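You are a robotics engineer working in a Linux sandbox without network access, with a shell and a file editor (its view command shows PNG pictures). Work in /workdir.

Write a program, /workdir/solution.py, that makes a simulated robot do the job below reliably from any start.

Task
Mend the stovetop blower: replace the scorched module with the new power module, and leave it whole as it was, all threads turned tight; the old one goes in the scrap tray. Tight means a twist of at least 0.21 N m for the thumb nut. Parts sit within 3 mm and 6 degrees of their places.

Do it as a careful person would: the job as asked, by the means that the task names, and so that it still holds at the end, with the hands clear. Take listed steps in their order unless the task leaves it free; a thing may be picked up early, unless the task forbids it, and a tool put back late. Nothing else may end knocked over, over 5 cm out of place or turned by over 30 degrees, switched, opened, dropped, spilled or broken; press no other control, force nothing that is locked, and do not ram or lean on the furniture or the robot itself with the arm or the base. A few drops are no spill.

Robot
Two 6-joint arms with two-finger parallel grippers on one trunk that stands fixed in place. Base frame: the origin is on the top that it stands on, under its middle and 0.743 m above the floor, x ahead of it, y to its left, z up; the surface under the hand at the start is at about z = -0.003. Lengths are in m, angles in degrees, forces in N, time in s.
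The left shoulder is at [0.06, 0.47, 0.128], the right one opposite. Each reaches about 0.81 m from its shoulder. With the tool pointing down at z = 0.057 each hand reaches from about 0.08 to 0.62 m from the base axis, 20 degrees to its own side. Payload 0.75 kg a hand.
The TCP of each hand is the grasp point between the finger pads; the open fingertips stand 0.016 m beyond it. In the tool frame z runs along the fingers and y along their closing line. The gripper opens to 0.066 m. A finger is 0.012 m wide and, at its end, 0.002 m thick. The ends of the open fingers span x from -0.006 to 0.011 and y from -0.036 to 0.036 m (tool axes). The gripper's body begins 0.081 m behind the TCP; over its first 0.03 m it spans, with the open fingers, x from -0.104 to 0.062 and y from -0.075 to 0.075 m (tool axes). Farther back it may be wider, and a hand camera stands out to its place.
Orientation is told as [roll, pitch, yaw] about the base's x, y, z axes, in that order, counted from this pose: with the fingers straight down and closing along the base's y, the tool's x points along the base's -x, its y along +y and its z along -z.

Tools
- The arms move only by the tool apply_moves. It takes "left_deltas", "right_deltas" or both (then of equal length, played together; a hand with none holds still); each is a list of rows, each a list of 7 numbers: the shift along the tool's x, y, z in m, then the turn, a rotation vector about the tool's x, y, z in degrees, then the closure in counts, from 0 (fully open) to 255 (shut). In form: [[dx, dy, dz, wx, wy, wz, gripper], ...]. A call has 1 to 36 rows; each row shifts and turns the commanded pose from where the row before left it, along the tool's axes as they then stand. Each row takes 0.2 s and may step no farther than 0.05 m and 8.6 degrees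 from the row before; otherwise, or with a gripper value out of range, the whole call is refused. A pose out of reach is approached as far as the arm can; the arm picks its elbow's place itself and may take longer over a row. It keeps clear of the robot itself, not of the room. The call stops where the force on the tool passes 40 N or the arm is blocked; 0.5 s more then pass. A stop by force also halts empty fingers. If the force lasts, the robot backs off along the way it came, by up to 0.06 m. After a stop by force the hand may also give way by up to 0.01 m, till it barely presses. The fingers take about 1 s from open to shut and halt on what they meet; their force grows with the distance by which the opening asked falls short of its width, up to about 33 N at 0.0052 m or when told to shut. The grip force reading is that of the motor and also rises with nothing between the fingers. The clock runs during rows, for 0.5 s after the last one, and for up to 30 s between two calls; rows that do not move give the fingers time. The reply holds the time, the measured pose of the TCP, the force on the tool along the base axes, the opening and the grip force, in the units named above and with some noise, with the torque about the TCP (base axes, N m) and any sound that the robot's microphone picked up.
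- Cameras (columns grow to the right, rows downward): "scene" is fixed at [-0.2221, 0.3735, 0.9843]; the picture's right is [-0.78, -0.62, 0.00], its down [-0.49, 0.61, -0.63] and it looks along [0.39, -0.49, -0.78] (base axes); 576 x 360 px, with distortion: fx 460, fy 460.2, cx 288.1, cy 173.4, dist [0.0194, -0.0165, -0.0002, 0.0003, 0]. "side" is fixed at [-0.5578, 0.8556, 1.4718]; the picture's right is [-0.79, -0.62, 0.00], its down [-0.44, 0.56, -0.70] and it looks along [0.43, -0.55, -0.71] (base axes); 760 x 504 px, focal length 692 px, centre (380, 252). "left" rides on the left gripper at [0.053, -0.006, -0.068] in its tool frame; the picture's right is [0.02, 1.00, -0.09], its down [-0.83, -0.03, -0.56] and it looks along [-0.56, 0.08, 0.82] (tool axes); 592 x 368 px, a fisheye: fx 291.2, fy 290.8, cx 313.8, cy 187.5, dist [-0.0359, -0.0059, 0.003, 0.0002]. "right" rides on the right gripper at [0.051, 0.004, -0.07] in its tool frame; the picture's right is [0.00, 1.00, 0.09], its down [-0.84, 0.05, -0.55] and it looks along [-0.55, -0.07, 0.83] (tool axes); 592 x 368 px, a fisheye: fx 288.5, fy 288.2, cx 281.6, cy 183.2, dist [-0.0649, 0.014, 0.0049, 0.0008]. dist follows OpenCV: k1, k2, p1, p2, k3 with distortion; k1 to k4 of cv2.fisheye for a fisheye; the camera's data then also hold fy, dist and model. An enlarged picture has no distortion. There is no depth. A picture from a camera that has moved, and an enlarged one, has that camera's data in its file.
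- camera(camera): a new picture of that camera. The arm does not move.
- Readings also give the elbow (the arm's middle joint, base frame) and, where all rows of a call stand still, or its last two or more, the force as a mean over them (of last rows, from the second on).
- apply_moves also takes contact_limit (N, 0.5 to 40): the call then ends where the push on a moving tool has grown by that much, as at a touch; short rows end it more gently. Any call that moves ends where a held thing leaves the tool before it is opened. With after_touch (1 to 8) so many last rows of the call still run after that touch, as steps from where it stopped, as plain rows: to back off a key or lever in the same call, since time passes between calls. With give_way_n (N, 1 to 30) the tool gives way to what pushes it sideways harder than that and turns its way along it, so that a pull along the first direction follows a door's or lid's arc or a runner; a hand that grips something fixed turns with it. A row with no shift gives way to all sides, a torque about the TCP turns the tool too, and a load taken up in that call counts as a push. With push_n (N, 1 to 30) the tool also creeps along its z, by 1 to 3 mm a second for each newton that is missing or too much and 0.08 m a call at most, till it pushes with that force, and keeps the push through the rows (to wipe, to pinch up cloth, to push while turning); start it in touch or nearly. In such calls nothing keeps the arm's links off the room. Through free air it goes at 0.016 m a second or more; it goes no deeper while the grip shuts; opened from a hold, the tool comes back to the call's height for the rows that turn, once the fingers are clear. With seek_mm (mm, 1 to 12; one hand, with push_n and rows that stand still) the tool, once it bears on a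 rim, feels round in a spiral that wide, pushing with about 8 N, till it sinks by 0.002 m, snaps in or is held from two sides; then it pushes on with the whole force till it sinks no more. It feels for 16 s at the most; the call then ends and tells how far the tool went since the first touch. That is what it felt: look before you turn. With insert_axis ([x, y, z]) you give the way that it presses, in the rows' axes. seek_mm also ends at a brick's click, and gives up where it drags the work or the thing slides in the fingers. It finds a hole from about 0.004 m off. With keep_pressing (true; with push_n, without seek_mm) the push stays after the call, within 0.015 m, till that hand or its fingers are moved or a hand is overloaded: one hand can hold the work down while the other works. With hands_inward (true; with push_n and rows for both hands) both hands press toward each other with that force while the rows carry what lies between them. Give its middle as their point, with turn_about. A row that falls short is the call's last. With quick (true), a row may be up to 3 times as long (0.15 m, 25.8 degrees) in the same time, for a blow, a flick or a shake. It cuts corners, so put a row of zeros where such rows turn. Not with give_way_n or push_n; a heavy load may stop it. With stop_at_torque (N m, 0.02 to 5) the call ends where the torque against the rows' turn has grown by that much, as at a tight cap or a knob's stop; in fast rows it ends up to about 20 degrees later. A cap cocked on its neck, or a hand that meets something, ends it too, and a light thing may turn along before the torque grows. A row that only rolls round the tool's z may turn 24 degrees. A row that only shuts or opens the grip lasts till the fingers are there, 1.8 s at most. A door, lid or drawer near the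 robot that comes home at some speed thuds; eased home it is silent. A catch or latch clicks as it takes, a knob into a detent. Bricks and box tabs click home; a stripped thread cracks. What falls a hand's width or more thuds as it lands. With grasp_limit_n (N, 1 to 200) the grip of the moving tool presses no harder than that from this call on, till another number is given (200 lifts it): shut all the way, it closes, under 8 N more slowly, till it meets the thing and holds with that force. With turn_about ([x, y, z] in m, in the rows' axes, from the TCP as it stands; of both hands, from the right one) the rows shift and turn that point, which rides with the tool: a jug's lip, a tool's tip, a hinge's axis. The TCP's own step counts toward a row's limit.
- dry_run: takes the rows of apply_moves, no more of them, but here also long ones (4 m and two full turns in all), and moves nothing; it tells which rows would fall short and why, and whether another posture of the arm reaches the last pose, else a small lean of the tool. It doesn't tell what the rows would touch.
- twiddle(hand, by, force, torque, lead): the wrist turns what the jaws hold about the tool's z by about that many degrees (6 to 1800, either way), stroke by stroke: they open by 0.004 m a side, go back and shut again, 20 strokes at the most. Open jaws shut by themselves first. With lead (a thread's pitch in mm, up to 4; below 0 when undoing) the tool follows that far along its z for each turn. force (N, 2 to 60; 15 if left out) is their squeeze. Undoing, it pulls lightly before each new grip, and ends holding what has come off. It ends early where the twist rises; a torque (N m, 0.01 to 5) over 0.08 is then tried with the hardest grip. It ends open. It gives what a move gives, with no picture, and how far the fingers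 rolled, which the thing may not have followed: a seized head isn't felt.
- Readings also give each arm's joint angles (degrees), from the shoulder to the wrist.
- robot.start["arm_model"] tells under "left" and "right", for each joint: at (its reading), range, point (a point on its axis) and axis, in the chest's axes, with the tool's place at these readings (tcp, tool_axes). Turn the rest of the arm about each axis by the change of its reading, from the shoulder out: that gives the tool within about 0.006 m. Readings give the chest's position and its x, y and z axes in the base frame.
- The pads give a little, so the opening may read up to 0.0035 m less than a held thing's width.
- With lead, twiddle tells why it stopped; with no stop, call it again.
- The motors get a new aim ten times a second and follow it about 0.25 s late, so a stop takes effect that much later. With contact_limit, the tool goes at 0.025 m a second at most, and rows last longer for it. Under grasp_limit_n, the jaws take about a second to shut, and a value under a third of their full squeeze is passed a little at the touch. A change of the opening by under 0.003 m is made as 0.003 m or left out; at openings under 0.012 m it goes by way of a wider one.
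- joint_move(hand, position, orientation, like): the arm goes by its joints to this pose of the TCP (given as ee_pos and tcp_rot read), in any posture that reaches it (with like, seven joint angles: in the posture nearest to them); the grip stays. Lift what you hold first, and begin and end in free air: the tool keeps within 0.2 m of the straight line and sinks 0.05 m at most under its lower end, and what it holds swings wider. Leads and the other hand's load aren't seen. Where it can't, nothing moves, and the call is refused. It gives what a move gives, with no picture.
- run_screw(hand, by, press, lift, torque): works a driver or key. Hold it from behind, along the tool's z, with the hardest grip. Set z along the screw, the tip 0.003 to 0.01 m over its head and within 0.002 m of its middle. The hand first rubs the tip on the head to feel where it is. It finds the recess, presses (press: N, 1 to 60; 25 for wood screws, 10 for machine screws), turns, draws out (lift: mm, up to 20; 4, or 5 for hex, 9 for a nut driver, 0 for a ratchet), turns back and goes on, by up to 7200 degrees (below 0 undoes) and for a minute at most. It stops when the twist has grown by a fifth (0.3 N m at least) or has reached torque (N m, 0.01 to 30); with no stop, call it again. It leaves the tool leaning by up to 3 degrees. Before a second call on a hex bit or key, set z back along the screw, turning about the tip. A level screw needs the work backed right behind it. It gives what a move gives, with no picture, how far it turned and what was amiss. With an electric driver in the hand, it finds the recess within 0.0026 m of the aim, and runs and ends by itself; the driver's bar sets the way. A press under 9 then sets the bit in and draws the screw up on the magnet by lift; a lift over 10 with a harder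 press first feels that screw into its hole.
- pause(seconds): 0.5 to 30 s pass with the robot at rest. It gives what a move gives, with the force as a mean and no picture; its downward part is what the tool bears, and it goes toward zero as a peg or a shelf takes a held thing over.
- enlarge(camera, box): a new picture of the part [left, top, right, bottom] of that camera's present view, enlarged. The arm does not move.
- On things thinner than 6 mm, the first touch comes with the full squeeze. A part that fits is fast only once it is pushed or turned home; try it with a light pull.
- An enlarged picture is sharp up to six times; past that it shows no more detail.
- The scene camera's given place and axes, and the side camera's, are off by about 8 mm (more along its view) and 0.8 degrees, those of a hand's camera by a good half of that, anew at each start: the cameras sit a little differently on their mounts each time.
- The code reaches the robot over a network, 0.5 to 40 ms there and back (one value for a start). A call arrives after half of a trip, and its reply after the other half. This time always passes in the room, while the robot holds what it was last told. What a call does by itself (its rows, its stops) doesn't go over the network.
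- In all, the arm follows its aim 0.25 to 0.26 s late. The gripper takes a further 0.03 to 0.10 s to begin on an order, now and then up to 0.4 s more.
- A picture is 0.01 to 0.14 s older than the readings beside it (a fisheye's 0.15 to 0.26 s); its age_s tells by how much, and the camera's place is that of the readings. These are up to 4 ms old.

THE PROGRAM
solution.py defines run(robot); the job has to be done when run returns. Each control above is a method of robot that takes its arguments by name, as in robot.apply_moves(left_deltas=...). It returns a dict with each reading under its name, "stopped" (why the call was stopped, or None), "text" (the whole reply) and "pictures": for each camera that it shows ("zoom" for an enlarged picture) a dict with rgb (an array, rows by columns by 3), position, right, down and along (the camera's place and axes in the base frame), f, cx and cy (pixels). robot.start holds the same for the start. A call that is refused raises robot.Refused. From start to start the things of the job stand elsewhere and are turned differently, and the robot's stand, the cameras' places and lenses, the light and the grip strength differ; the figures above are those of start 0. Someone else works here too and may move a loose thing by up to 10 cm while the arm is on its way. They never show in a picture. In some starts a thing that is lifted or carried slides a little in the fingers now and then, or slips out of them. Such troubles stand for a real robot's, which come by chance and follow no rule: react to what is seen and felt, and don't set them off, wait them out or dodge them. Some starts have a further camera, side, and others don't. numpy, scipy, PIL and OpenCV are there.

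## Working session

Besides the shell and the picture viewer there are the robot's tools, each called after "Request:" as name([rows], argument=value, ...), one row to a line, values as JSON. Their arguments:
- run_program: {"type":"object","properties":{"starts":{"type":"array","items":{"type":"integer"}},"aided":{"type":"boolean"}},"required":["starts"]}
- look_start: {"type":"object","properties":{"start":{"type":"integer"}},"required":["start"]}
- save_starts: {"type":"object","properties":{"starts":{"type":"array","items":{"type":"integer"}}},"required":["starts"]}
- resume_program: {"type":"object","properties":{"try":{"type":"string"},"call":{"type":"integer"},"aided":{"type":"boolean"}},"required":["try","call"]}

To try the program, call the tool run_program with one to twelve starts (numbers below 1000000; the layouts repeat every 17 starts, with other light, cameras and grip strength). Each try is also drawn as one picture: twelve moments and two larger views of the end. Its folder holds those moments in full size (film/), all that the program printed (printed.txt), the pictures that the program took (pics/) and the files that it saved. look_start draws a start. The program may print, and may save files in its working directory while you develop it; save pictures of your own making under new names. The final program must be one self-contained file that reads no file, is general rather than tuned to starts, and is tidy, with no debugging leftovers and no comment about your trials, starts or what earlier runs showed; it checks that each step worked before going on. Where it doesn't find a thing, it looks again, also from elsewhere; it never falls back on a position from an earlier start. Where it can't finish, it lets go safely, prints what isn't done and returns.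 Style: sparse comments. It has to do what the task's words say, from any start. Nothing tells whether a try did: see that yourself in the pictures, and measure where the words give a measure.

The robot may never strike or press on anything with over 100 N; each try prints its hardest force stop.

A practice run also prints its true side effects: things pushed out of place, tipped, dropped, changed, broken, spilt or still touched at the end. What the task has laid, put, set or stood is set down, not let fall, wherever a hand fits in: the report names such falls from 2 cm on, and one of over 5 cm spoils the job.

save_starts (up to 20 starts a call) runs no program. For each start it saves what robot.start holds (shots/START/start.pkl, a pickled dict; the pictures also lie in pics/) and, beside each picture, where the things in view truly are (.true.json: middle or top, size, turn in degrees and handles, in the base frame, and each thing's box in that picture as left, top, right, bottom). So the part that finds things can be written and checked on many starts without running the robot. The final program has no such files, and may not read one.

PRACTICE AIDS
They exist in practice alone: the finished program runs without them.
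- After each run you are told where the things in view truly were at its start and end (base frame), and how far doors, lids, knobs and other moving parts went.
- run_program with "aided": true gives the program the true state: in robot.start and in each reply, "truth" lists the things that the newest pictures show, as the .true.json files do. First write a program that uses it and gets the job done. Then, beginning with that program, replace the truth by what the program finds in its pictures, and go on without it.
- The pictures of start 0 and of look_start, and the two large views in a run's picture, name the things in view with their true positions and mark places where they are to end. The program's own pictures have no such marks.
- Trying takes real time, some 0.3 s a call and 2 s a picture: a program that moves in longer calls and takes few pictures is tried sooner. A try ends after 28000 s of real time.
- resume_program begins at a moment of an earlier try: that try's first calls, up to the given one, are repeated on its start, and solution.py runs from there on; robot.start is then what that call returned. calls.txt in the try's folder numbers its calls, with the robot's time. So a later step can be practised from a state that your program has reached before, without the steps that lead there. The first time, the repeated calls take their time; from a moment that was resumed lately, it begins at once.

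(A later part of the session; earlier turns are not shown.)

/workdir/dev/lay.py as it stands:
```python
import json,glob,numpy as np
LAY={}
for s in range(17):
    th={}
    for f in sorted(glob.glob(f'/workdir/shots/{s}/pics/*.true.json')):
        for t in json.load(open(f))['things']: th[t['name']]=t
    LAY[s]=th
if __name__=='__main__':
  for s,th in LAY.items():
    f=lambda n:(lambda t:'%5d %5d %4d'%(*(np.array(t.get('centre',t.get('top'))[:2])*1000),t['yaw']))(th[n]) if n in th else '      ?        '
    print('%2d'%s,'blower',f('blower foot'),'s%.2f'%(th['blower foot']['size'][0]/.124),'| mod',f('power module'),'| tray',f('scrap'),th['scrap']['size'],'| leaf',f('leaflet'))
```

```bash
cd /workdir && cat dev/parts/4_arm.py dev/parts/2_models.py dev/parts/1_geometry.py
```

```text
# ---------------------------------------------------------------- arms

DOWN = turn(y=180)
OPEN = 0.066
SHOULDER_STIFFNESS = 220
SIGHT = np.array([-0.25, 0, 0.97])
UPPER_ARM, FOREARM, WRIST = np.array([0.05955, 0, 0.3]), 0.3, 0.1997
JOINT_LOW = np.array([-170, -95, 26, -120, 22, -170])
JOINT_HIGH = np.array([170, 66, 168, 120, 122, 170])
# base shift and tilt, joint offsets, camera shift and turn
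ERROR_SPREAD = np.r_[[0.012] * 3, 0.3, 0.3, 2.5, 1, 1, 3, 2, 3, [0.006] * 3, [0.5] * 3]


def within_limits(path, slack=0):
    return all(((q > JOINT_LOW - slack) & (q < JOINT_HIGH + slack)).all() for q in path)


class Kinematics:
    """One arm's geometry in degrees, with the errors that the pictures reveal."""

    def __init__(self, side):
        self.side, self.sign = side, 1 if side == "left" else -1
        self.shoulder = np.array([0.06, 0.47 * self.sign, 0.1281])
        self.errors = np.zeros(len(ERROR_SPREAD))
        self.doubt = 8 * MM

    def elbow(self, q):
        return pose(self.shoulder) @ turn(z=q[0]) @ turn(y=q[1]) @ pose(UPPER_ARM) @ turn(y=q[2])

    def forward(self, q):
        return self.elbow(q) @ shift(z=FOREARM) @ turn(z=q[3]) @ turn(y=q[4]) @ turn(z=q[5]) @ shift(z=WRIST)

    def backward(self, T):
        wrist = T[:3, 3] - T[:3, 2] * WRIST - self.shoulder
        upper, crook = length(UPPER_ARM), np.arctan2(UPPER_ARM[0], UPPER_ARM[2])
        bend = np.arccos(np.clip((wrist @ wrist - upper ** 2 - FOREARM ** 2) / (2 * upper * FOREARM), -1, 1))
        lift = np.arctan2(length(wrist[:2]), wrist[2]) - np.arctan2(FOREARM * np.sin(bend), upper + FOREARM * np.cos(bend))
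        rest = (turn(z=heading(wrist)) @ turn(y=(lift + bend) / DEG)).T @ T
        return np.array([heading(wrist), (lift - crook) / DEG, (bend + crook) / DEG, heading(rest[:2, 2]),
                         np.arccos(np.clip(rest[2, 2], -1, 1)) / DEG, heading([-rest[2, 0], rest[2, 1]])])

    def footing(self, errors):
        return pose(self.shoulder + errors[:3]) @ turn(*errors[3:5]) @ pose(-self.shoulder)

    def tool(self, q, errors=None):
        errors = self.errors if errors is None else errors
        return self.footing(errors) @ self.forward(q + errors[5:11])

    def joints(self, T):
        return self.backward(inverse(self.footing(self.errors)) @ T) - self.errors[5:11]

    def span(self, T):
        return length(T[:2, 3] - self.shoulder[:2])

    def reaches(self, *poses):
        return within_limits(map(self.joints, poses))


class Arm(Kinematics):
    """Drives one arm joint by joint, allowing for how far each joint trails its command."""

    def __init__(self, robot, side):
        super().__init__(side)
        self.robot, self.closure, self.squeeze = robot, 0, 200
        self.white, self.load = None, 0
        self.lag = np.array([[-0.1, -0.4, -0.4, -0.15, -0.3, -0.1], [0.1, 0.6, -0.05, 0.1, 0.3, 0.15]])
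        self.read(robot.start)
        self.command, self.aim = self.forward(self.q), self.q
        self.lens = robot.start["pictures"][side]
        self.mount = inverse(self.command) @ camera_pose(self.lens)

    def read(self, reply):
        rotation = Rotation.from_euler("xyz", reply[self.side + "_tcp_rot"], degrees=True).as_matrix()
        self.q = self.backward(pose(reply[self.side + "_ee_pos"], rotation) @ DOWN)
        self.gap = reply[self.side + "_finger_gap"]
        self.twist = reply[self.side + "_moment"][2]

    def here(self):
        return self.tool(self.q)

    def jump(self, q):
        """A move by the joints, which also sets the commanded pose outright."""
        T = self.forward(q)
        position = T[:3, 3].round(4)
        angles = Rotation.from_matrix((T @ DOWN)[:3, :3]).as_euler("xyz", degrees=True).round(1)
        like = np.insert(q * [-self.sign, 1, 1, -self.sign, 1, -self.sign], 2, 0)
        self.read(self.robot.joint_move(hand=self.side, position=position.tolist(), orientation=angles.tolist(),
                                        like=like.tolist()))
        self.command = pose(position, Rotation.from_euler("xyz", angles, degrees=True).as_matrix()) @ DOWN
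        self.aim = self.backward(self.command)

    def row(self):
        step = offset(np.eye(4), inverse(self.command) @ self.forward(self.aim))
        step = np.r_[step[:3].round(4), step[3:].round(1)]
        self.command = self.command @ nudge(np.eye(4), step)
        return [*step.tolist(), self.closure]

    def lags(self, q):
        """How far each joint trails a rising and a falling command; weight adds to it."""
        upper, fore, hand = np.sin(np.cumsum(q[[1, 2, 4]] + [11, -11, 0]) * DEG) * [0.306, FOREARM, WRIST]
        elbow = fore + 0.35 * hand + self.load * (fore + hand)
        return self.lag + np.outer([1.4, 3], [0, elbow + (1.6 + self.load) * upper, elbow, 0, 0, 0])

    def rows(self, path, start=None):
        last, rows = self.q if start is None else start, []
        for q in path:
            moving = abs(q - last) > 0.1
            self.aim = np.where(moving, q - np.where(q > last, *self.lags(q)), self.aim)
            last = np.where(moving, q, last)
            rows.append(self.row())
        return rows

    def rest(self, count=2):
        return [[0] * 6 + [self.closure]] * count

    def jaw_rows(self, gap, count=1):
        self.closure = int(np.clip(round(255 * (1 - gap / OPEN)), 0, 255))
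        return self.rest(count)

    def play(self, rows, **limits):
        for first in range(0, len(rows), 36):
            batch = rows[first:first + 36]
            quick = any(length(row[:3]) > 0.049 or length(row[3:6]) > 8.5 for row in batch)
            reply = self.robot.apply_moves(**{self.side + "_deltas": batch}, grasp_limit_n=self.squeeze, quick=quick,
                                           **limits)
            self.read(reply)
            if reply["stopped"] or "out of reach" in reply["text"]:
                self.jump(self.q)
                raise Trouble(reply["stopped"] or "a pose was out of reach")

    def jaws(self, gap, squeeze=None):
        self.squeeze = squeeze or self.squeeze
        self.play(self.jaw_rows(gap, 3))

    def follow(self, path, free=True):
        """Goes through these joint angles; in free air it learns the joints' lag from where they end."""
        drift = path[-1] - [self.q, *path][max(0, len(path) - 5)]
        self.play(self.rows(path) + self.rest())
        note("  moved", (self.q - path[-1]) * 10, (self.here() - self.tool(path[-1]))[:3, 3] * 1e3, drift, (self.q - self.aim) * 10)
        if free:
            news = np.clip(self.q - self.aim - self.lags(self.q), -0.6, 0.6) * [drift > 0.3, drift < -0.3]
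            self.lag += 0.7 * news - 0.4 * news.clip(-0.2, 0.2)

    def line(self, start, goal, pace):
        step = offset(start, goal)
        count = int(max(2, np.ceil(length(step[:3]) / pace), np.ceil(length(step[3:]) / 5)))
        return [self.joints(nudge(start, step * k / count)) for k in range(count + 1)]

    def move(self, goal, pace=0.012, free=True):
        self.follow(self.line(self.here(), goal, pace)[1:], free)

    def dipped(self, carried, goal):
        """Joint angles that bring a frame in the hand to goal by the shoulder and the wrist alone."""
        def miss(angles):
            return offset(self.tool(angles) @ carried, goal)[[0, 1, 2, 5]]

        q, used = self.q.copy(), [1, 3, 4, 5]
        for _ in range(4):
            slopes = np.array([miss(q) - miss(q + step) for step in 0.01 * np.eye(6)[used]]).T * 100
            q[used] += np.linalg.solve(slopes, miss(q))
        return q

    def trim(self, carried, goal, tolerance):
        """Small steps stick, so each wrist joint that is off draws back and runs up again."""
        for allowed in tolerance + np.array([0, 0, 0, 0.1, 0.2, 0.3, 0.5, 0.7, 1]) * MM:
            q = self.dipped(carried, goal)
            miss = abs(q - self.q) * DEG * [0, 0, 0, 0.22, 0.22, 0.05]
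            if length(miss) < allowed:
                break
            wrong = miss > 0.55 * allowed
            self.follow([np.where(wrong, q - back, self.q) for back in (0.8, 0.8, 0.8, 0.4, 0, 0)])

    def nod(self, depth):
        return np.array([0, depth / self.span(self.here()) / DEG, 0, 0, 0, 0])

    def align(self, carried, goal, height, tolerance, pace=0.008):
        """Brings a frame in the hand down to that height over goal, the last stretch by the shoulder alone."""
        self.move(self.tool(self.joints(goal @ inverse(carried)) - self.nod(height + 0.011)), pace)
        for above in (height + 5 * MM, height, height):
            if above > 0:
                self.trim(carried, goal, tolerance)
            depth = (self.here() @ carried - goal)[2, 3] - above
            if depth > 1.2 * MM:
                self.dip(depth)

    def dip(self, depth, free=True):
        self.follow([self.q + self.nod(depth * k / 3) for k in (1, 2, 3)], free)

    def touch_down(self, depth):
        """Goes down by about that depth, till something bears the load, then takes the pressure off."""
        floor, step = self.here()[2, 3] - depth, 5 * MM
        for _ in range(8):
            start = self.here()[2, 3]
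            self.dip(step, free=False)
            gone, left = start - self.here()[2, 3], self.here()[2, 3] - floor
            note("touch", gone * 1e3, left * 1e3)
            if left < -3 * MM or gone < 2 * MM and (left < 1.5 * MM or step > 5 * MM):
                break
            step = (9 if gone < 2 * MM else 5) * MM
        self.relax()

    def relax(self):
        self.aim = self.q - self.lags(self.q).mean(0)
        self.play([self.row()] + self.rest(1))

    def glance(self):
        picture = self.robot.camera(camera=self.side)["pictures"][self.side]
        if self.white is None:
            colours = np.asarray(picture["rgb"], "f4")[30:150].reshape(-1, 3) + 1
            bright = colours[colours.mean(1) >= np.median(colours.mean(1))]
            self.white = np.median(bright / bright.mean(1, keepdims=True), axis=0)
        return View(self, picture)

    def zoom(self, centre, radius):
        local = apply(inverse(self.here() @ nudge(self.mount, self.errors[11:])), centre)
        half = np.clip(np.arctan2(max(radius, 0.06), length(local)) * self.lens["f"], 40, 150)
        size = np.array(self.lens["rgb"].shape[1::-1])
        middle = np.clip(pixels(self.lens, local), half, size - [half, half + 60])
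        box = np.r_[middle - half, middle + half].astype(int).tolist()
        return View(self, self.robot.enlarge(camera=self.side, box=box)["pictures"]["zoom"])

    def viewpoint(self, target, height, spin=0, outward=0, sideways=0):
        """A tool pose at about that height from which target is seen clear of the fingers, or None."""
        for more in range(0, 60, 6):
            T = turn(z=heading(target - self.shoulder)) @ turn(sideways, -outward - more) @ turn(z=spin) @ DOWN
            sight = T[:3, :3] @ SIGHT
            T[:3, 3] = target + sight * (height + 0.065 - target[2]) / sight[2] - T[:3, :3] @ self.mount[:3, 3]
            if sight[2] < -0.5 and self.reaches(T):
                return T
        return None


# ---------------------------------------------------------------- the parts, in mm at scale 1

STUD_X, STUD_TOP = 50, 156.5
SEAT = {"foot": 0, "module": 78, "copper": 90, "sink": 98, "bracket": 136, "nut": 144}
SHAFT = shift(z=24.5) @ turn(x=90)
BLADE = ((9, 4), (25, 11), (48, 16), (65, 12), (71.5, 4))


def seat(kind, scale, x=0):
    return shift(x * scale * MM, 0, SEAT[kind] * scale * MM)


def bores(z):
    return [(x, 0, z, 3.2) for x in (-STUD_X, STUD_X)]


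def propeller(angle):
    blade = np.array([(r, side * w, t) for r, w in BLADE for side in (-1, 1) for t in (-1, 1)])
    blades = [apply(shift(z=37) @ turn(z=angle + 90 * k) @ turn(x=20), blade) for k in range(4)]
    return [apply(SHAFT, solid) for solid in blades + [drum(0, 0, 11, (30, 53.5), 16)]]


def model(kind, scale, angle=0.0):
    studs = (-STUD_X, STUD_X)
    if kind == "foot":
        rims = [block((-24, 24), (s * 21, s * 24), (78, 80.5)) for s in (-1, 1)]
        solids = [block((-62, 62), (-42, 42), (0, 7.5)), block((-62, 62), (-26, 26), (70, 78))]
        solids += rims + [apply(turn(z=90), rim) for rim in rims]
        solids += [np.vstack([drum(x, 0, 2.5, (78, STUD_TOP - 0.6), 16), drum(x, 0, 1.9, [STUD_TOP], 16)]) for x in studs]
        return Shape.build(solids, (), scale)
    if kind == "module":
        return Shape.build([block((-20, 20), (-20, 20), (0, 12))], (), scale, 1.5)
    if kind == "copper":
        return Shape.build([block((-60, 60), (-20, 20), (0, 8))], bores(8), scale)
    if kind == "sink":
        fins = [block((x - 1.1, x + 1.1), (-25, 25), (5, 38)) for x in np.linspace(-36, 36, 9)]
        tubes = [drum(x, 0, 8, (5, 38)) for x in studs]
        return Shape.build([block((-62, 62), (-25, 25), (0, 5))] + fins + tubes, bores(38), scale, 4)
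    if kind == "bracket":
        solids = [block((-60, 60), (-15, 15), (0, 7)), apply(SHAFT, drum(0, 0, 14.2, (-16, 26)))]
        return Shape.build(solids + propeller(angle), bores(7), scale)
    if kind == "nut":
        return Shape.build([drum(0, 0, 12.8, (5, 15), 36), drum(0, 0, 7, (0, 5))], [(0, 0, 15, 3)], scale)
    walls = [block((-62, 62), (s * 44.5, s * 47.5), (4, 24)) for s in (-1, 1)]
    walls += [block((s * 59, s * 62), (-47.5, 47.5), (4, 24)) for s in (-1, 1)]
    return Shape.build(walls + [block((-62, 62), (-47.5, 47.5), (0, 4))], spacing=5)


FINGER = Shape.build([np.vstack([block((-2.6, 7.8), (0, 1.5), [16.8]), block((-20, 21), (6, 26), [-36]),
                                 block((-27, 27), (8.5, 28), (-55, -72))])], spacing=4)
PALM = Shape.build([block((-20, 20), (-30, 30), (-58, -78)), block((-22, 22), (-75, 75), (-78, -102)),
                    block((40, 64), (-17, 17), (-68, -125)), block((-108, 40), (-23, 23), (-90, -140)),
                    block((-35, 35), (-35, 35), (-100, -230))], spacing=8)
PAD = shift(2.6 * MM, 0, 16.8 * MM)
SLEEVE = Shape.build([drum(0, 0, 42, (-30, 330), 8)], spacing=15)
POLE = Shape.build([np.vstack([drum(0, 0, 58, (-10, 25), 12), drum(0, 0, 36, [125], 12)]),
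                    np.vstack([drum(0, 0, 24, (0, 110), 8), drum(-200, 0, 24, (0, 600), 8)])], spacing=10)
BASES = [Shape.build([block((-90, 190), (y - 110, y + 110), (-10, 25)), drum(60, y, 90, (25, 180), 12)], spacing=15)
         for y in (-470, 470)]


def fingers(gap):
    return Shape.union([FINGER.at(np.diag([1, side, 1, 1.0]) @ shift(y=gap / 2)) for side in (-1, 1)])

"""Mend the stovetop blower: strip it down, swap its module, and build it up again."""
import contextlib
import itertools
from collections import namedtuple

import cv2
import numpy as np
from scipy.optimize import least_squares
from scipy.spatial import ConvexHull
from scipy.spatial.transform import Rotation

MM = 0.001
DEG = np.pi / 180


class Trouble(Exception):
    """A step that could not be done."""


class NoWay(Trouble):
    """A move for which there is no room."""


# ---------------------------------------------------------------- poses

def pose(position=(0, 0, 0), rotation=None):
    T = np.eye(4)
    T[:3, 3] = position
    if rotation is not None:
        T[:3, :3] = rotation
    return T


def shift(x=0.0, y=0.0, z=0.0):
    return pose((x, y, z))


def turn(x=0.0, y=0.0, z=0.0):
    return pose(rotation=cv2.Rodrigues(np.array([x, y, z], float) * DEG)[0])


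def inverse(T):
    return np.linalg.inv(T)


def apply(T, points):
    return np.asarray(points) @ T[:3, :3].T + T[:3, 3]


def nudge(T, step):
    """Shifts T and turns it about its own origin, both along the outer axes."""
    return pose(T[:3, 3] + step[:3], turn(*step[3:6])[:3, :3] @ T[:3, :3])


def offset(A, B):
    """The step that nudges A into B."""
    swing = Rotation.from_matrix(B[:3, :3] @ A[:3, :3].T).as_rotvec(degrees=True)
    return np.r_[B[:3, 3] - A[:3, 3], swing]


def raised(T, height):
    return shift(z=height) @ T


def heading(vector):
    return np.arctan2(vector[1], vector[0]) / DEG


def length(vectors):
    return np.linalg.norm(vectors, axis=-1)


def unit(vectors):
    return vectors / (length(vectors)[..., None] + 1e-12)


# ---------------------------------------------------------------- shapes

def block(xs, ys, zs):
    return np.array(list(itertools.product(xs, ys, zs)), float)


def drum(x, y, radius, zs, sides=24):
    angles = np.arange(sides) * 2 * np.pi / sides
    return np.array([(x + radius * np.cos(a), y + radius * np.sin(a), z) for z in zs for a in angles])


def stitches(a, b, normal, other, spacing):
    """Rows of point, tangent and the two face normals along one edge."""
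    count = max(1, round(length(b - a) / spacing))
    return [np.r_[a + (b - a) * (k + 0.5) / count, unit(b - a), normal, other] for k in range(count)]


class Shape:
    """Convex solids, with points along their edges."""

    def __init__(self, solids, edges):
        self.solids, self.edges = solids, edges
        self.corners = np.vstack([corners for _, corners in solids])
        self.low, self.high = self.corners.min(0), self.corners.max(0)
        self.centre, self.radius = (self.low + self.high) / 2, length((self.high - self.low)[:2]) / 2

    @classmethod
    def build(cls, solids, holes=(), scale=1.0, spacing=2.5):
        hulls, edges = [], []
        for corners in solids:
            hull = ConvexHull(corners)
            planes = np.unique(hull.equations.round(5), axis=0)
            hulls.append((planes * [1, 1, 1, scale * MM], corners[hull.vertices] * scale * MM))
            for i, k in np.ndindex(hull.neighbors.shape):
                j = hull.neighbors[i, k]
                normals = hull.equations[[i, j], :3]
                if i < j and normals[0] @ normals[1] < 0.9999:
                    edges += stitches(*corners[np.delete(hull.simplices[i], k)], *normals, spacing)
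        for x, y, z, radius in holes:
            rim = drum(x, y, radius, [z], 20)
            for a, b in zip(rim, np.roll(rim, 1, 0)):
                edges += stitches(a, b, (0, 0, 1), (0, 0, 0), spacing)
        edges = np.array(edges)
        edges[:, :3] *= scale * MM
        return cls(hulls, edges)

    @classmethod
    def union(cls, shapes):
        return cls([s for shape in shapes for s in shape.solids], np.vstack([s.edges for s in shapes]))

    def at(self, T):
        back = inverse(T)
        edges = (self.edges.reshape(-1, 3) @ T[:3, :3].T).reshape(-1, 12)
        edges[:, :3] += T[:3, 3]
        return Shape([(planes @ back, apply(T, corners)) for planes, corners in self.solids], edges)

    def outline(self, eye):
        """Creases that face the eye, and the silhouettes of round faces."""
        points, _, first, second = np.split(self.edges, 4, axis=1)
        facing = [((eye - points) * normal).sum(1) > 0 for normal in (first, second)]
        crease = (first * second).sum(1) < 0.7
        return self.edges[np.where(crease, facing[0] | facing[1], facing[0] ^ facing[1]), :6]

    def hides(self, eye, points, slack=-0.15 * MM):
        hidden = np.zeros(len(points), bool)
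        for planes, _ in self.solids:
            rate = (points - eye) @ planes[:, :3].T + 1e-12
            cut = (slack - planes[:, :3] @ eye - planes[:, 3]) / rate
            hidden |= np.where(rate < 0, cut, 0).max(1) < np.where(rate > 0, cut, 1).min(1).clip(max=1)
        return hidden

    def distance(self, points, limit):
        points = points[((points > self.low - limit) & (points < self.high + limit)).all(1)]
        for planes, corners in self.solids:
            near = ((points > corners.min(0) - limit) & (points < corners.max(0) + limit)).all(1)
            if near.any():
                limit = min(limit, (points[near] @ planes[:, :3].T + planes[:, 3]).max(1).min())
                if limit < 0:
                    break
        return limit

    def clearance(self, others, limit):
        for other in others:
            if limit > 0 and (self.low < other.high + limit).all() and (self.high > other.low - limit).all():
                limit = self.distance(other.edges[:, :3], other.distance(self.edges[:, :3], limit))
        return limit
```

```bash
cd /workdir && cat dev/parts/3_vision.py dev/parts/6_survey.py
```

```text
# ---------------------------------------------------------------- vision

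def camera_pose(picture):
    u, _, v = np.linalg.svd(np.column_stack([picture[k] for k in ("right", "down", "along")]))
    return pose(picture["position"], u @ v)


def pixels(lens, points):
    """Picture places of points that are given in the camera's own axes."""
    if lens.get("model") == "fisheye":
        radius = length(points[..., :2]) + 1e-12
        angle = np.arctan2(radius, points[..., 2]).clip(max=1.4)
        gain = angle * np.polyval([*lens["dist"][::-1], 1], angle ** 2) / radius
    else:
        gain = 1 / points[..., 2].clip(min=1e-4)
    return points[..., :2] * gain[..., None] * [lens["f"], lens.get("fy", lens["f"])] + [lens["cx"], lens["cy"]]


def sample(image, places):
    return cv2.remap(image, places.astype("f4"), None, cv2.INTER_LINEAR, borderValue=(90, 90, 90))


def tint(colour, image):
    """How well each pixel of a white-balanced plan view has this colour, from 0 to 1."""
    r, g, b = cv2.split(cv2.GaussianBlur(image, (0, 0), 1) + 6)
    warm, red = (r - b) / (r + b), (r - g) / (r + g)
    if colour == "brass":
        return np.clip(np.minimum(warm * 6 - 0.5, 3.6 - red * 8), 0, 1)
    if colour == "red":
        return np.clip(red * 8 - 1.6, 0, 1)
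    if colour == "warm":
        return np.clip(warm * 6 - 1, 0, 1)
    level = (r + g + b) / 3
    level = level / (cv2.medianBlur((level / 2).clip(0, 255).astype("u1"), 101) * 2.0 + 1)
    return np.clip(np.minimum(level * 5 - 5, 2 - abs(warm) * 8), 0, 1)


class View:
    """A hand camera's picture, with the joint angles at which it was taken."""

    def __init__(self, arm, picture):
        self.arm, self.q, self.gap, self.lens = arm, arm.q, arm.gap, picture
        self.mount = inverse(arm.forward(arm.q)) @ camera_pose(picture)
        image = np.asarray(picture["rgb"], "f4") / arm.white
        self.image = cv2.GaussianBlur(image * np.float32(130 / max(np.percentile(image, 80), 15)), (0, 0), 0.8)
        self.size = np.array(image.shape[1::-1])

    def tool(self, errors=None):
        return self.arm.tool(self.q, errors)

    def camera(self, errors=None):
        return self.tool(errors) @ nudge(self.mount, (self.arm.errors if errors is None else errors)[11:17])

    def shows(self, points, covers=()):
        camera = self.camera()
        local = apply(inverse(camera), points)
        places = pixels(self.lens, local)
        shown = (places > 4).all(1) & (places < self.size - 5).all(1) & (unit(local)[:, 2] > 0.55)
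        shown[shown] = ~fingers(self.gap).at(self.tool()).hides(camera[:3, 3], points[shown], self.arm.doubt)
        for cover in covers:
            shown[shown] = ~cover.hides(camera[:3, 3], points[shown])
        return shown

    def edges(self, shape, T, covers=()):
        """The shape's edge points and tangents that this picture can show."""
        edges = shape.outline(apply(inverse(T), self.camera()[:3, 3]))
        return edges[self.shows(apply(T, edges[:, :3]), [shape.at(T), *covers])]

    def trace(self, edges, relative, reach):
        """Seeks each edge across its direction; gives the places found, the normals and the strengths."""
        if not len(edges):
            return np.zeros((0, 2)), np.zeros((0, 2)), np.zeros(0)
        places = pixels(self.lens, apply(relative, edges[:, :3]))
        along = unit(pixels(self.lens, apply(relative, edges[:, :3] + 1e-5 * edges[:, 3:])) - places)
        across = along[:, ::-1] * [1, -1]
        steps = np.arange(-reach - 2, reach + 3)
        line = places[:, None] + steps[:, None] * across[:, None]
        strips = [sample(self.image, line + k * along[:, None]) for k in (-2, 0, 2)]
        profile = sum(strips) / 3
        slope = length(profile[:, 2:] - profile[:, :-2])
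        before, middle, after = slope[:, :-2], slope[:, 1:-1], slope[:, 2:]
        floor = 2.5 + 0.03 * length(profile[:, 2:-2]) + 0.7 * length(strips[2] - strips[0])[:, 2:-2]
        strength = (middle >= before) * (middle > after) * middle ** 2 / (middle ** 2 + floor ** 2)
        best = np.arange(len(edges)), (strength * middle ** 0.3 * np.exp(-(steps[2:-2] / reach) ** 2 * 1.5)).argmax(1)
        fraction = (after - before)[best] / (2 * (2 * middle - before - after)[best].clip(min=1e-3))
        return places + (steps[2:-2][best[1]] + fraction.clip(-0.5, 0.5))[:, None] * across, across, strength[best]

    def agreement(self, shape, T, covers=()):
        """The share of the shape's edges that the picture has where they should be."""
        edges, relative = self.edges(shape, T, covers), inverse(self.camera()) @ T
        found, _, strength = self.trace(edges, relative, 3)
        miss = length(found - pixels(self.lens, apply(relative, edges[:, :3])))
        return (strength * np.exp(-(miss / 1.8) ** 2)).sum() / (len(edges) + 5)

    def tinted(self, body, colour):
        """Whether the top of a flat body has this colour."""
        image, grid = self.plan(shift(*body.centre[:2], body.high[2] - MM), 100, MM)
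        points = grid.reshape(-1, 3)
        top = body.hides(self.camera()[:3, 3], points) & self.shows(points)
        return tint(colour, image).ravel()[top].sum() > 0.3 * top.sum()

    def plan(self, plane, half, cell):
        """The picture laid out on a frame's x-y plane, and that plane's points."""
        steps = np.arange(-half, half + 1) * cell
        grid = apply(plane, np.stack([*np.meshgrid(steps, steps), np.zeros((len(steps),) * 2)], -1))
        camera = self.camera()
        blur = 0.4 * cell * self.lens["f"] / length((camera - plane)[:3, 3])
        image = cv2.GaussianBlur(self.image, (0, 0), blur) if blur > 0.6 else self.image
        return sample(image, pixels(self.lens, apply(inverse(camera), grid))), grid

    def match(self, shape, guesses, radius, covers=(), colour=None, keep=3, axes=None):
        """Slides each guessed pose over the picture, along x and y of the axes; gives the best (score, pose) pairs."""
        plane = pose(guesses[0][:3, 3], axes)
        plane = plane @ shift(z=np.percentile(apply(inverse(plane) @ guesses[0], shape.corners)[:, 2], 60))
        eye, flat = self.camera()[:3, 3], inverse(plane)
        cell = float(np.clip(length(apply(flat, eye)) / 300, 0.5 * MM, MM))
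        span = int(radius / cell)
        rim = int((length(apply(flat @ guesses[0], shape.corners)).max() * 1.2 + 0.01) / cell)
        image, grid = self.plan(plane, span + rim, cell)
        gy, gx = np.gradient(np.log(cv2.GaussianBlur(image, (0, 0), 0.7) + 25), axis=(0, 1))
        field = np.stack([(gx * gx - gy * gy).sum(-1), (2 * gx * gy).sum(-1)], -1)
        field /= (gx * gx + gy * gy).sum(-1)[..., None] + 0.04 ** 2
        hue = tint(colour, image).astype("f4") if colour else 1
        if covers and radius >= 0.06:
            shown = self.shows(grid[::4, ::4].reshape(-1, 3), covers).reshape(grid[::4, ::4].shape[:2])
            shown = cv2.resize(shown.astype("f4"), image.shape[:2])
            field, hue = field * shown[..., None], hue * shown
        results = []
        for T in guesses:
            placed = shape.at(T)
            edges = placed.outline(eye)
            edges = edges[~placed.hides(eye, edges[:, :3])]
            whole = len(edges)
            if radius < 0.06:
                edges = edges[self.shows(edges[:, :3], covers)]
            rays = (np.stack([edges[:, :3], edges[:, :3] + 1e-5 * edges[:, 3:]]) - eye) @ plane[:3, :3]
            spots = (apply(flat, eye) - rays * apply(flat, eye)[2] / rays[..., 2:].clip(max=-1e-3))[..., :2] / cell
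            spots = spots[:, (abs(spots[0]) < rim - 1).all(1)]
            if spots.shape[1] < 15:
                continue
            dx, dy = unit(spots[1] - spots[0]).T
            cells = (spots[0] + rim).round().astype("i4")
            stencil = np.zeros((2 * rim + 1, 2 * rim + 1, 2), "f4")
            np.add.at(stencil, (cells[:, 1], cells[:, 0]), np.c_[dy * dy - dx * dx, -2 * dx * dy])
            score = cv2.matchTemplate(field, stencil, cv2.TM_CCORR) / (len(cells) * whole) ** 0.5
            if colour:
                patch = cv2.fillConvexPoly(np.zeros(stencil.shape[:2], "f4"), cv2.convexHull(cells), 1)
                score = (score + 0.1) * cv2.matchTemplate(hue, patch / patch.sum(), cv2.TM_CCORR) ** 2
            for _ in range(keep):
                _, top, _, spot = cv2.minMaxLoc(score)
                results.append((top, plane @ shift(*(np.array(spot) - span) * cell) @ flat @ T))
                cv2.circle(score, spot, max(5, span // 12), -1, -1)
        return sorted(results, key=lambda result: -result[0])[:keep]


def adjust(sightings, spread, reaches, start=None):
    """Fits values with the given prior spread so that the edges fall on those in the pictures.

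    Each sighting is a view, its edges, and their pose in the camera as a function of the values.
    """
    spread = np.array(spread, float)
    values = np.zeros(len(spread)) if start is None else np.array(start, float)
    for reach in reaches:
        rows, misses, weights = [], [], []
        for view, edges, relative in sightings:
            found, across, strength = view.trace(edges, relative(values), reach)
            trials = values + np.vstack([0 * spread, np.diag(spread) * 1e-3])
            gaps = np.array([((pixels(view.lens, apply(relative(v), edges[:, :3])) - found) * across).sum(1)
                             for v in trials])
            rows.append((gaps[1:] - gaps[0]).T * 1e3)
            misses.append(gaps[0])
            weights.append(strength ** 2 * 100 / (len(edges) + 50))
        rows, misses, weights = np.vstack(rows), np.concatenate(misses), np.concatenate(weights)
        step = np.zeros(len(spread))
        for _ in range(5):
            trust = weights / (1 + ((misses + rows @ step) / (0.45 * reach)) ** 2) ** 2 * (3 / reach) ** 2
            step = -np.linalg.solve(rows.T * trust @ rows + np.eye(len(spread)), rows.T * trust @ misses + values / spread)
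        values = values + step * spread
    return values


def refine(view, shape, T, spread, covers=(), reaches=(8, 5, 3, 3, 3)):
    """How well the shape fits the view near T, and the pose at which it does."""
    camera = inverse(view.camera())
    sighting = view, view.edges(shape, T, covers), lambda step: camera @ nudge(T, step)
    fitted = nudge(T, adjust([sighting], spread, reaches))
    return view.agreement(shape, fitted, covers), fitted


def best_of(results):
    return max(results, key=lambda result: result[0], default=(0.0, None))


# ---------------------------------------------------------------- finding things

def blower_head(scale):
    nuts = [model("nut", scale).at(seat("nut", scale, x)) for x in (-STUD_X, STUD_X)]
    return Shape.union([model("bracket", scale).at(seat("bracket", scale)), *nuts])


def spot_nuts(view):
    found = view.match(model("nut", 1), [shift(*view.camera()[:2, 3], 0.14)], 0.2, colour="brass", keep=8)
    return [(score, T[:3, 3] + [0, 0, 0.015]) for score, T in found if score > 0.08]


def spot_blower(view):
    """Seeks two brass nuts a stud spacing apart, with the propeller beside them."""
    head, eye, results = blower_head(1), view.camera()[:3, 3], []
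    blades = apply(seat("bracket", 1), [solid.mean(0) * MM for solid in propeller(0)])
    for (_, a), (_, b) in itertools.permutations(spot_nuts(view), 2):
        if 0.08 < length(a - b) < 0.125:
            middle = eye + ((a + b) / 2 - eye) * 2 * STUD_X * MM / length(a - b)
            guess = pose(middle) @ turn(z=heading(a - b)) @ shift(z=-0.159)
            for score, T in view.match(head, [guess], 0.006, keep=1):
                colours = sample(view.image, pixels(view.lens, apply(inverse(view.camera()) @ T, blades))[None])
                results.append((score * tint("brass", colours).mean(), pose([*(a + b)[:2] / 2, -0.005], T[:3, :3])))
    return best_of(results)


def spot_leaflet(views, table, covers):
    """The leaflet's stand as a wedge over the printed, tinted patch ahead."""
    total = count = 0
    for view in views:
        image, grid = view.plan(shift(0.25, 0, table), 360, 0.002)
        level = np.log(cv2.medianBlur(image, 3) + 15)
        busy = (cv2.morphologyEx(level.mean(-1), cv2.MORPH_GRADIENT, np.ones((5, 5))) * 2 - 0.3).clip(0, 1)
        warm = level[..., 0] - level[..., 1:].mean(-1)
        paper, grid = cv2.blur(busy + (warm * 10).clip(-1, 1) * (abs(warm) < 0.3), (5, 5))[::5, ::5], grid[::5, ::5]
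        shown = view.shows(grid.reshape(-1, 3), covers).reshape(paper.shape)
        shown &= (abs(grid[..., 0] - 0.37) < 0.18) & (abs(grid[..., 1]) < 0.56)
        total, count = total + paper * shown, count + shown
    paper = total / np.maximum(count, 1)
    paper = ((paper - np.percentile(paper[count > 0], 30) - 0.25).clip(-0.25, 0.3) * (count > 0)).astype("f4")
    y, x = np.mgrid[-35:36, -35:36]
    results = []
    for yaw in range(-45, 46, 3):
        depth, width, _ = apply(turn(z=-yaw), np.stack([x, y, 0 * x], -1)).transpose(2, 0, 1)
        inside = np.clip(depth + 0.5, 0, 1) * np.clip(21 + 0.15 * depth - abs(width), 0, 1)
        stencil = ((inside - 0.3) * (abs(depth - 4) < 10) * (abs(width) < 28)).astype("f4")
        _, top, _, (column, row) = cv2.minMaxLoc(cv2.filter2D(paper, -1, stencil, borderType=cv2.BORDER_CONSTANT))
        results.append((top, pose(grid[row, column]) @ turn(z=yaw)))
    wedge = np.vstack([block((-20, 230), (-250, 250), (0, 10)), block((160, 230), (-250, 250), [290])])
    return Shape.build([wedge], spacing=10).at(best_of(results)[1])


def calibrate(arm, views, T, scale, known=False):
    """Fits the arm's errors to views of the whole blower; gives the blower's pose and scale."""
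    nut, head = model("nut", scale), blower_head(scale)
    seats = [seat("nut", scale, x) for x in (-STUD_X, STUD_X)]
    stack = [model(kind, scale).at(seat(kind, scale)) for kind in ("foot", "module", "copper", "sink", "bracket")]
    body, crown = Shape.union(stack), [0, 0, 15 * scale * MM]
    spread = np.r_[ERROR_SPREAD, np.array([0.03, 0.03, 0.006, 10, 0.05]) * (0.001 if known else 1), MM, MM]

    def blower(values):
        return nudge(T, [*values[17:20], 0, 0, values[20]]) @ np.diag([1 + values[21]] * 3 + [1])

    def placed(values, k=None):
        return blower(values) if k is None else blower(values) @ raised(seats[k], values[22 + k])

    def seen(view, k=None):
        return lambda values: inverse(view.camera(values)) @ placed(values, k)

    def misses(values):
        return np.array([pixels(view.lens, apply(relative(values), point)) - place
                         for view, relative, point, place in marks])

    marks = []
    for view in views:
        guesses = [raised(T @ turn(z=yaw), z) for yaw in (-7, 0, 7) for z in np.linspace(-0.04, 0.04, 7)]
        for _, rough in view.match(head, guesses, 0.055, keep=1):
            covers = [stack[-1].at(rough)]
            for k in (0, 1):
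                score, N = best_of([refine(view, nut, N, [0.003, 0.003, 0.008, 1, 1, 0.01], covers)
                                    for _, N in view.match(nut, [rough @ seats[k]], 0.01, covers, keep=1)])
                if score > 0.45:
                    marks.append((view, seen(view, k), crown, pixels(view.lens, apply(inverse(view.camera()) @ N, crown))))
    if len(marks) < len(views):
        raise Trouble("the blower isn't seen clearly")
    values = np.zeros(len(spread))
    for softness in (200, 20, 5, 2, 2):
        trust = 1 / np.hypot(1, length(misses(values)) / softness)[:, None]
        values = spread * least_squares(lambda u: np.r_[(misses(u * spread) * trust).ravel(), u], values / spread).x
    note("marks", length(misses(values)).round(1))
    arm.errors, arm.doubt = values[:17], 2 * MM
    nuts = [nut.at(placed(values, k)) for k in (0, 1)]
    sightings = [(view, view.edges(body, placed(values), nuts), seen(view)) for view in views]
    sightings += [(view, view.edges(nut, placed(values, k), [body.at(placed(values))]), seen(view, k))
                  for view in views for k in (0, 1)]
    values = adjust(sightings, spread, (6, 5, 4, 3, 3, 3), values)
    note("calibrated", np.median(length(misses(values))).round(2), (values / spread).round(1))
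    arm.errors = values[:17]
    return nudge(T, [*values[17:20], 0, 0, values[20]]), scale * (1 + values[21])
```

```bash
cd /workdir && cat dev/plan.py dev/planall.sh dev/off.py dev/sub.py lg st tw sh_; du -sh runs/0{1,2,3}* | awk '{printf "%s %s; ", $1,$2}' | sed 's/runs\///g'
```

```text
exec(open('off.py').read())
from lay import LAY
import traceback
class Fake:
    Refused=KeyError
    def __init__(s,k): s.start=pickle.load(open(f'/workdir/shots/{k}/start.pkl','rb'))
def follow(s,path,free=True):
    bad=[q for q in path if ((q<JOINT_LOW-3)|(q>JOINT_HIGH+3)).any()]
    if bad: print('   LIMIT',bad[0].round())
    s.q=s.aim=path[-1]
Arm.follow=follow;Arm.jump=lambda s,q:follow(s,[q])
def jaws(s,g,sq=None): s.gap=g or W[0];s.closure=0 if g else 255
Arm.jaws=jaws;W=[0];Arm.trim=Arm.touch_down=Arm.relax=lambda *a:None
_pick=pick
def pick(a,t,p): W[0]=width(a.bench,t);_pick(a,t,p);L=inverse(t.local);OUT.append('%s%s:%d/%d@%d'%(a.side[0].upper(),t.name[:3],G[0],round(np.arccos(min(1,-L[2,2]))/DEG),100*a.span(t.here())))
def look(*a): return True
def misfit(*a): return np.zeros(6)
def thread_on(*a): pass
def run_down(b,n): s=Spanner(b,n);let_go(s.arm,n);return True
def snug(b,n): s=Spanner(b,n);_lg(s.arm,n);OUT.pop();return 2
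def undo(b,n): s=Spanner(b,n);a=s.arm;n.local=raised(n.seat,.007);s.centre(.004);W[0]=width(a.bench,n);a.jaws(0);take_up(a,n)
def note(*a,**k):
    if a[0]=='grip': G[0]=a[2]
    if a[0]=='stroke room': OUT.append('s%d'%a[1])
G=[0];_lg=let_go
def let_go(a,t): OUT.append('>%d'%(100*a.span(t.here())));_lg(a,t)
Arm.zoom=Arm.glance=lambda *a:None
def find_blower(*v): return tpose(L['blower foot'])
def spot_leaflet(*a):
    t=L['leaflet'];wedge = np.vstack([block((-20, 230), (-250, 250), (0, 10)), block((160, 230), (-250, 250), [290])])
    return Shape.build([wedge], spacing=10).at(tpose(t)@turn(z=90)@shift(-.1))
def calibrate(a,v,T,s,k): a.doubt=2*MM;OUT.append(f'{a.side}{len(v)}');return T,L['blower foot']['size'][0]/.124
def search(b,t,v=None):
    x=L['scrap'];t.place(tpose(L['power module']) if t.kind=='module' else shift(*x['top'][:2],b.table)@turn(z=x['yaw']));assert confirm(b,t,t.here())
def locate(b,v,t,T,r): return 1,T
ims=[]
def draw():
    im=np.full((280,440,3),255,'u1')
    for b in job.bench.bodies():
        for _,c in b.solids: cv2.polylines(im,[cv2.convexHull((np.c_[220-c[:,1]*400,240-c[:,0]*400]).astype('i4'))],True,(0,0,0))
    cv2.putText(im,str(k),(400,20),0,.7,(255,0,0));return im
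for k in map(int,sys.argv[1:]):
    L=LAY[k];OUT=[];t=time.time();job=Job(Fake(k));im=None
    try:
        while job.steps:
            st=job.steps.pop(0)[1:];st[0](job.bench,st[1])
    except Trouble as e:
        tb=e.__traceback__
        while tb.tb_next: tb=tb.tb_next
        F=tb.tb_frame.f_locals;ims.append(draw())
        if 'ends' in F:
            a=F['self']
            for q in F['ends']: print('  ',a.side,q.round(),(a.tool(q)[:3,3]*1e3).round(),[round(1e3*F['clearance'](x)) for x in a.line(a.tool(q),a.via(a.tool(q),.3),.02)],a.joints(a.via(a.tool(q),.3)).round())
        OUT.append('FAIL '+st[0].__name__+' '+str(e)+' '+str([f.name for f in traceback.extract_tb(e.__traceback__)][2:]))
    print(k,int(time.time()-t),' '.join(OUT).replace('/0','').replace(' >','>'),flush=True)
if ims: tile(ims,3,'/workdir/pics/m%s.png'%sys.argv[1])
export OMP_NUM_THREADS=1 OPENBLAS_NUM_THREADS=1; cd /workdir/dev; python3 plan.py 0 1 2 3 4 5 6 7 > /tmp/a.txt 2>&1 & python3 plan.py 8 9 10 11 12 13 14 15 16 >/tmp/b.txt 2>&1; wait; cat /tmp/a.txt /tmp/b.txt
import glob,pickle,sys,time
from PIL import Image
for f in sorted(glob.glob('/workdir/dev/parts/*.py')): exec(compile(open(f).read(),f,'exec'))
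np.set_printoptions(suppress=True,linewidth=200)
def load(run):
    d=sorted(glob.glob('/workdir/runs/'+run))[-1];P=pickle.load(open(d+'/pics.pkl','rb'));A={k:Kinematics(k) for k in('left','right')};V=[];T={}
    for k,a in A.items():
        s=[p['rgb'][:150].reshape(-1,3) for p in P if p['cam']==k and p['tag']=='survey']
        a.white=np.ones(3,'f4')
        if s: s=np.vstack(s).astype('f4');s=s[s.mean(1)>np.median(s.mean(1))];a.white=np.median(s/s.mean(1)[:,None],0)
    for p in P:
        for t in p['truth'] or []: T[t['name']]=t
        if p['cam'] in A:
            a=A[p['cam']];a.q=np.degrees(p['q']);a.gap=p['gap'];v=View(a,p);v.tag=p['tag'];v.truth={t['name']:t for t in p['truth'] or []};V.append(v)
    return A,V,T
def tpose(t,z=None): return shift(*t['centre'][:2],t['foot_top_z'][0] if z is None else z)@turn(z=t['yaw'])
def paint(v,items,k=1.0,flip=False):
    im=cv2.resize((255*(v.image/255).clip(0,1)**0.75).astype('u1'),None,fx=k,fy=k,interpolation=cv2.INTER_CUBIC if k>1 else cv2.INTER_AREA)
    for P,col in items:
        for u in (pixels(v.lens,apply(inverse(v.camera()),P))+.5)*k-.5:
            if abs(u).max()<1e4: cv2.circle(im,tuple((u*16).round().astype(int).tolist()),12,col,-1,cv2.LINE_AA,4)
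    return im[::-1,::-1] if flip else im
def tile(ims,cols,out='/workdir/pics/m.png'):
    h=max(i.shape[0] for i in ims);w=max(i.shape[1] for i in ims);rows=(len(ims)+cols-1)//cols
    m=np.zeros((h*rows,w*min(cols,len(ims)),3),'uint8')
    for k,i in enumerate(ims): m[h*(k//cols):h*(k//cols)+i.shape[0],w*(k%cols):w*(k%cols)+i.shape[1]]=i if i.ndim==3 else i[...,None]
    Image.fromarray(m).save(out)
RUNS=[d.split('/')[-1] for d in sorted(glob.glob('/workdir/runs/023_*'))]
def note(*a): pass
def note(*a,**k): pass
class U(pickle.Unpickler):
    def persistent_load(s,k): return globals().get(k,k) if isinstance(k,str) else cmodel(*k)
def _img(v):
    image=np.asarray(v.lens["rgb"],"f4")/v.arm.white;v.image=cv2.GaussianBlur(image*np.float32(130/max(np.percentile(image,80),15)),(0,0),0.8);return v
def dbg(run,pat):
    "yields (name, job, extra) with views restored"
    for d in sorted(glob.glob('/workdir/runs/'+run)):
      for f in sorted(glob.glob(d+'/dbg/'+pat+'*.pkl')):
        J,x=U(open(f,'rb')).load()
        for v in (x or ()):
            for w in (v if isinstance(v,list) else [v]):
                if isinstance(w,View): _img(w)
        yield d.split('start')[-1]+':'+f.split('/')[-1][:-4],J,x
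import functools
cmodel=functools.lru_cache(None)(lambda *k:model(*k))
import glob
def sub(k,a,b):
    f=glob.glob(f'/workdir/dev/parts/{k}_*.py')[0] if len(str(k))==1 else k
    s=open(f).read();assert s.count(a)==1,(f,a[:60],s.count(a));open(f,'w').write(s.replace(a,b))
def redef(k,name,new):
    "replace a top-level or method definition"
    import re
    f=glob.glob(f'/workdir/dev/parts/{k}_*.py')[0];L=open(f).read().split('\n')
    I=[i for i,l in enumerate(L) if re.match(rf'\s*(def|class) {name}\b',l)];assert len(I)==1,(name,I);i=I[0];ind=len(L[i])-len(L[i].lstrip());j=i+1
    while j<len(L) and (not L[j].strip() or len(L[j])-len(L[j].lstrip())>ind): j+=1
    if new:
        while not L[j-1].strip(): j-=1
    open(f,'w').write('\n'.join(L[:i]+(new.strip('\n').split('\n') if new else [])+L[j:]))
#!/bin/bash
# lg RUNGLOB [from] [to]
d=$(ls -d /workdir/runs/$1 | tail -1); awk -v a=${2:-0} -v b=${3:-99999} '$1+0>=a && $1+0<=b && $1 ~ /^[0-9]+$/' $d/log.txt | sed 's/-0\.0\b/0/g; s/\b0\.0\b/0/g; s/\b0\././g' | (if [ -z "$M" ]; then grep -v "  moved"; else cat; fi) | cut -c1-170
#!/usr/bin/env python3
# st RUNGLOB : score statistics and odd looks
import sys,glob,re,numpy as np,collections
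S=collections.defaultdict(list);odd=[]
for d in sorted(glob.glob('/workdir/runs/'+sys.argv[1])):
    k=d.split('start')[1]
    for l in open(d+'/log.txt'):
        m=re.match(r'(\d+) (look|confirm|misfit) (.*) (\d\.\d\d) \[(.*)\]',l)
        if m:
            v=np.array(m[5].split(),float);kind=m[3].split()[-1];S[m[2],kind].append((float(m[4]),k+':'+m[1]))
            if m[2]=='look' and (abs(v[:3]).max()>3.5 or abs(v[3:5 if kind=='nut' else 6]).max()>4): odd.append(k+':'+re.sub(r'\b0\.','.',l.strip().replace('look ','')))
for k,v in sorted(S.items()): v.sort();print(*k,len(v),'med',v[len(v)//2][0],'low',*['%.2f@%s'%x for x in v[:4]])
if len(sys.argv)<3: print('\n'.join(odd))
#!/usr/bin/env python3
# tw RUNGLOB : compact view of nut work
import sys,glob,re,numpy as np
for d in sorted(glob.glob('/workdir/runs/'+sys.argv[1])):
    print('##',d.split('start')[1],end='');on=False
    for l in open(d+'/log.txt'):
        w=l.replace('[',' ').replace(']',' ').split()
        if len(w)<2: continue
        if w[1]=='=====':
            on=w[2] in('tighten','run_down') or (len(sys.argv)>2 and 'nut' in w)
            if on: print('\n'+w[0],*w[2:4],end=': ')
        if not on: continue
        if w[1]=='step': print('%d'%round(100*(0.225*float(w[3])+float(w[4])/10)/2),end=' ')
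        if w[1]=='misfit': print('<%s>'%w[-4],end=' ')
        if w[1]=='look' and w[2]=='blower' and (abs(float(w[-1]))>2 or max(abs(float(w[-6])),abs(float(w[-5])))>3): print('(%d,%d,%d°)'%tuple(round(float(w[k])) for k in(-6,-5,-1)),end=' ')
        if w[1]=='snug': print('=%s%s\n  '%(w[2][0],w[-1]),end=' ')
        if w[1]=='pull': print('PULL',*w[2:],end=' ')
        if w[1] in('!!','AGAIN'): print('{'+w[0],l.split(None,1)[1].strip()[:70]+'}',end=' ')
    print()
#!/usr/bin/env python3
# sh_ COLS SCALE RUN:glob ...
import sys,glob
sys.path.insert(0,'/workdir');from mont import mont
F=[]
for a in sys.argv[3:]:
    r,g=a.split(':');d=sorted(glob.glob('/workdir/runs/'+(r if '_' in r else '*_start'+r)))[-1]
    for x in g.split(','): F+=sorted(glob.glob(d+'/dbg/'+('%04d'%int(x) if x.isdigit() else x)+'*.jpg'))
mont(F,'/workdir/pics/m.png',int(sys.argv[1]),float(sys.argv[2]));print(len(F))
18M 010_start3; 3.7M 011_start3; 7.6M 012_start3; 17M 013_start3; 6.8M 014_start3; 12M 015_start3; 17M 016_start3; 22M 017_start3; 9.3M 018_start3; 17M 019_start3; 15M 020_start3; 20M 021_start17; 20M 021_start23; 20M 021_start28; 20M 021_start31; 20M 022_start18; 20M 022_start19; 20M 022_start21; 20M 022_start22; 20M 022_start24; 20M 022_start25; 20M 022_start26; 20M 022_start27; 20M 022_start29; 20M 022_start30; 20M 022_start32; 20M 022_start33; 21M 023_start34; 21M 023_start35; 21M 023_start36; 21M 023_start40; 21M 023_start44; 21M 023_start45; 21M 023_start46; 21M 023_start48; 61M 024_start54; 59M 024_start55; 56M 024_start62; 7.2M 024_start66; 213M 025_start54; 105M 025_start55; 175M 025_start62; 128M 025_start66; 98M 026_start54; 115M 026_start55; 118M 026_start62; 5.6M 026_start66; 4.3M 026_start69; 105M 026_start70; 79M 026_start73; 92M 026_start76; 103M 026_start78; 110M 026_start80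; 118M 027_start100; 106M 027_start101; 102M 027_start85; 107M 027_start86; 108M 027_start87; 111M 027_start88; 86M 027_start90; 111M 027_start91; 113M 027_start92; 78M 027_start95; 99M 027_start96; 100M 027_start97; 215M 028_start12; 351M 028_start16; 354M 028_start4; 410M 028_start8; 268M 028_start9; 16K 029_start102; 16K 029_start105; 16K 029_start106; 24K 029_start109; 16K 029_start113; 24K 029_start115; 24K 029_start116; 24K 029_start117; 16K 030_start0; 16K 030_start1; 16K 030_start10; 16K 030_start12; 8.0K 030_start2; 16K 030_start4; 16K 030_start5; 16K 030_start6; 16K 030_start8; 16K 030_start9; 16K 031_start0; 16K 031_start1; 16K 031_start10; 16K 031_start12; 16K 031_start2; 16K 031_start4; 16K 031_start5; 8.0K 031_start8; 16K 032_start120; 16K 032_start121; 16K 032_start122; 24K 032_start124; 8.0K 032_start125; 24K 032_start126; 16K 032_start127; 16K 032_start128; 16K 032_start129; 16K 032_start131; 16K 032_start133; 16K 032_start135; 
```

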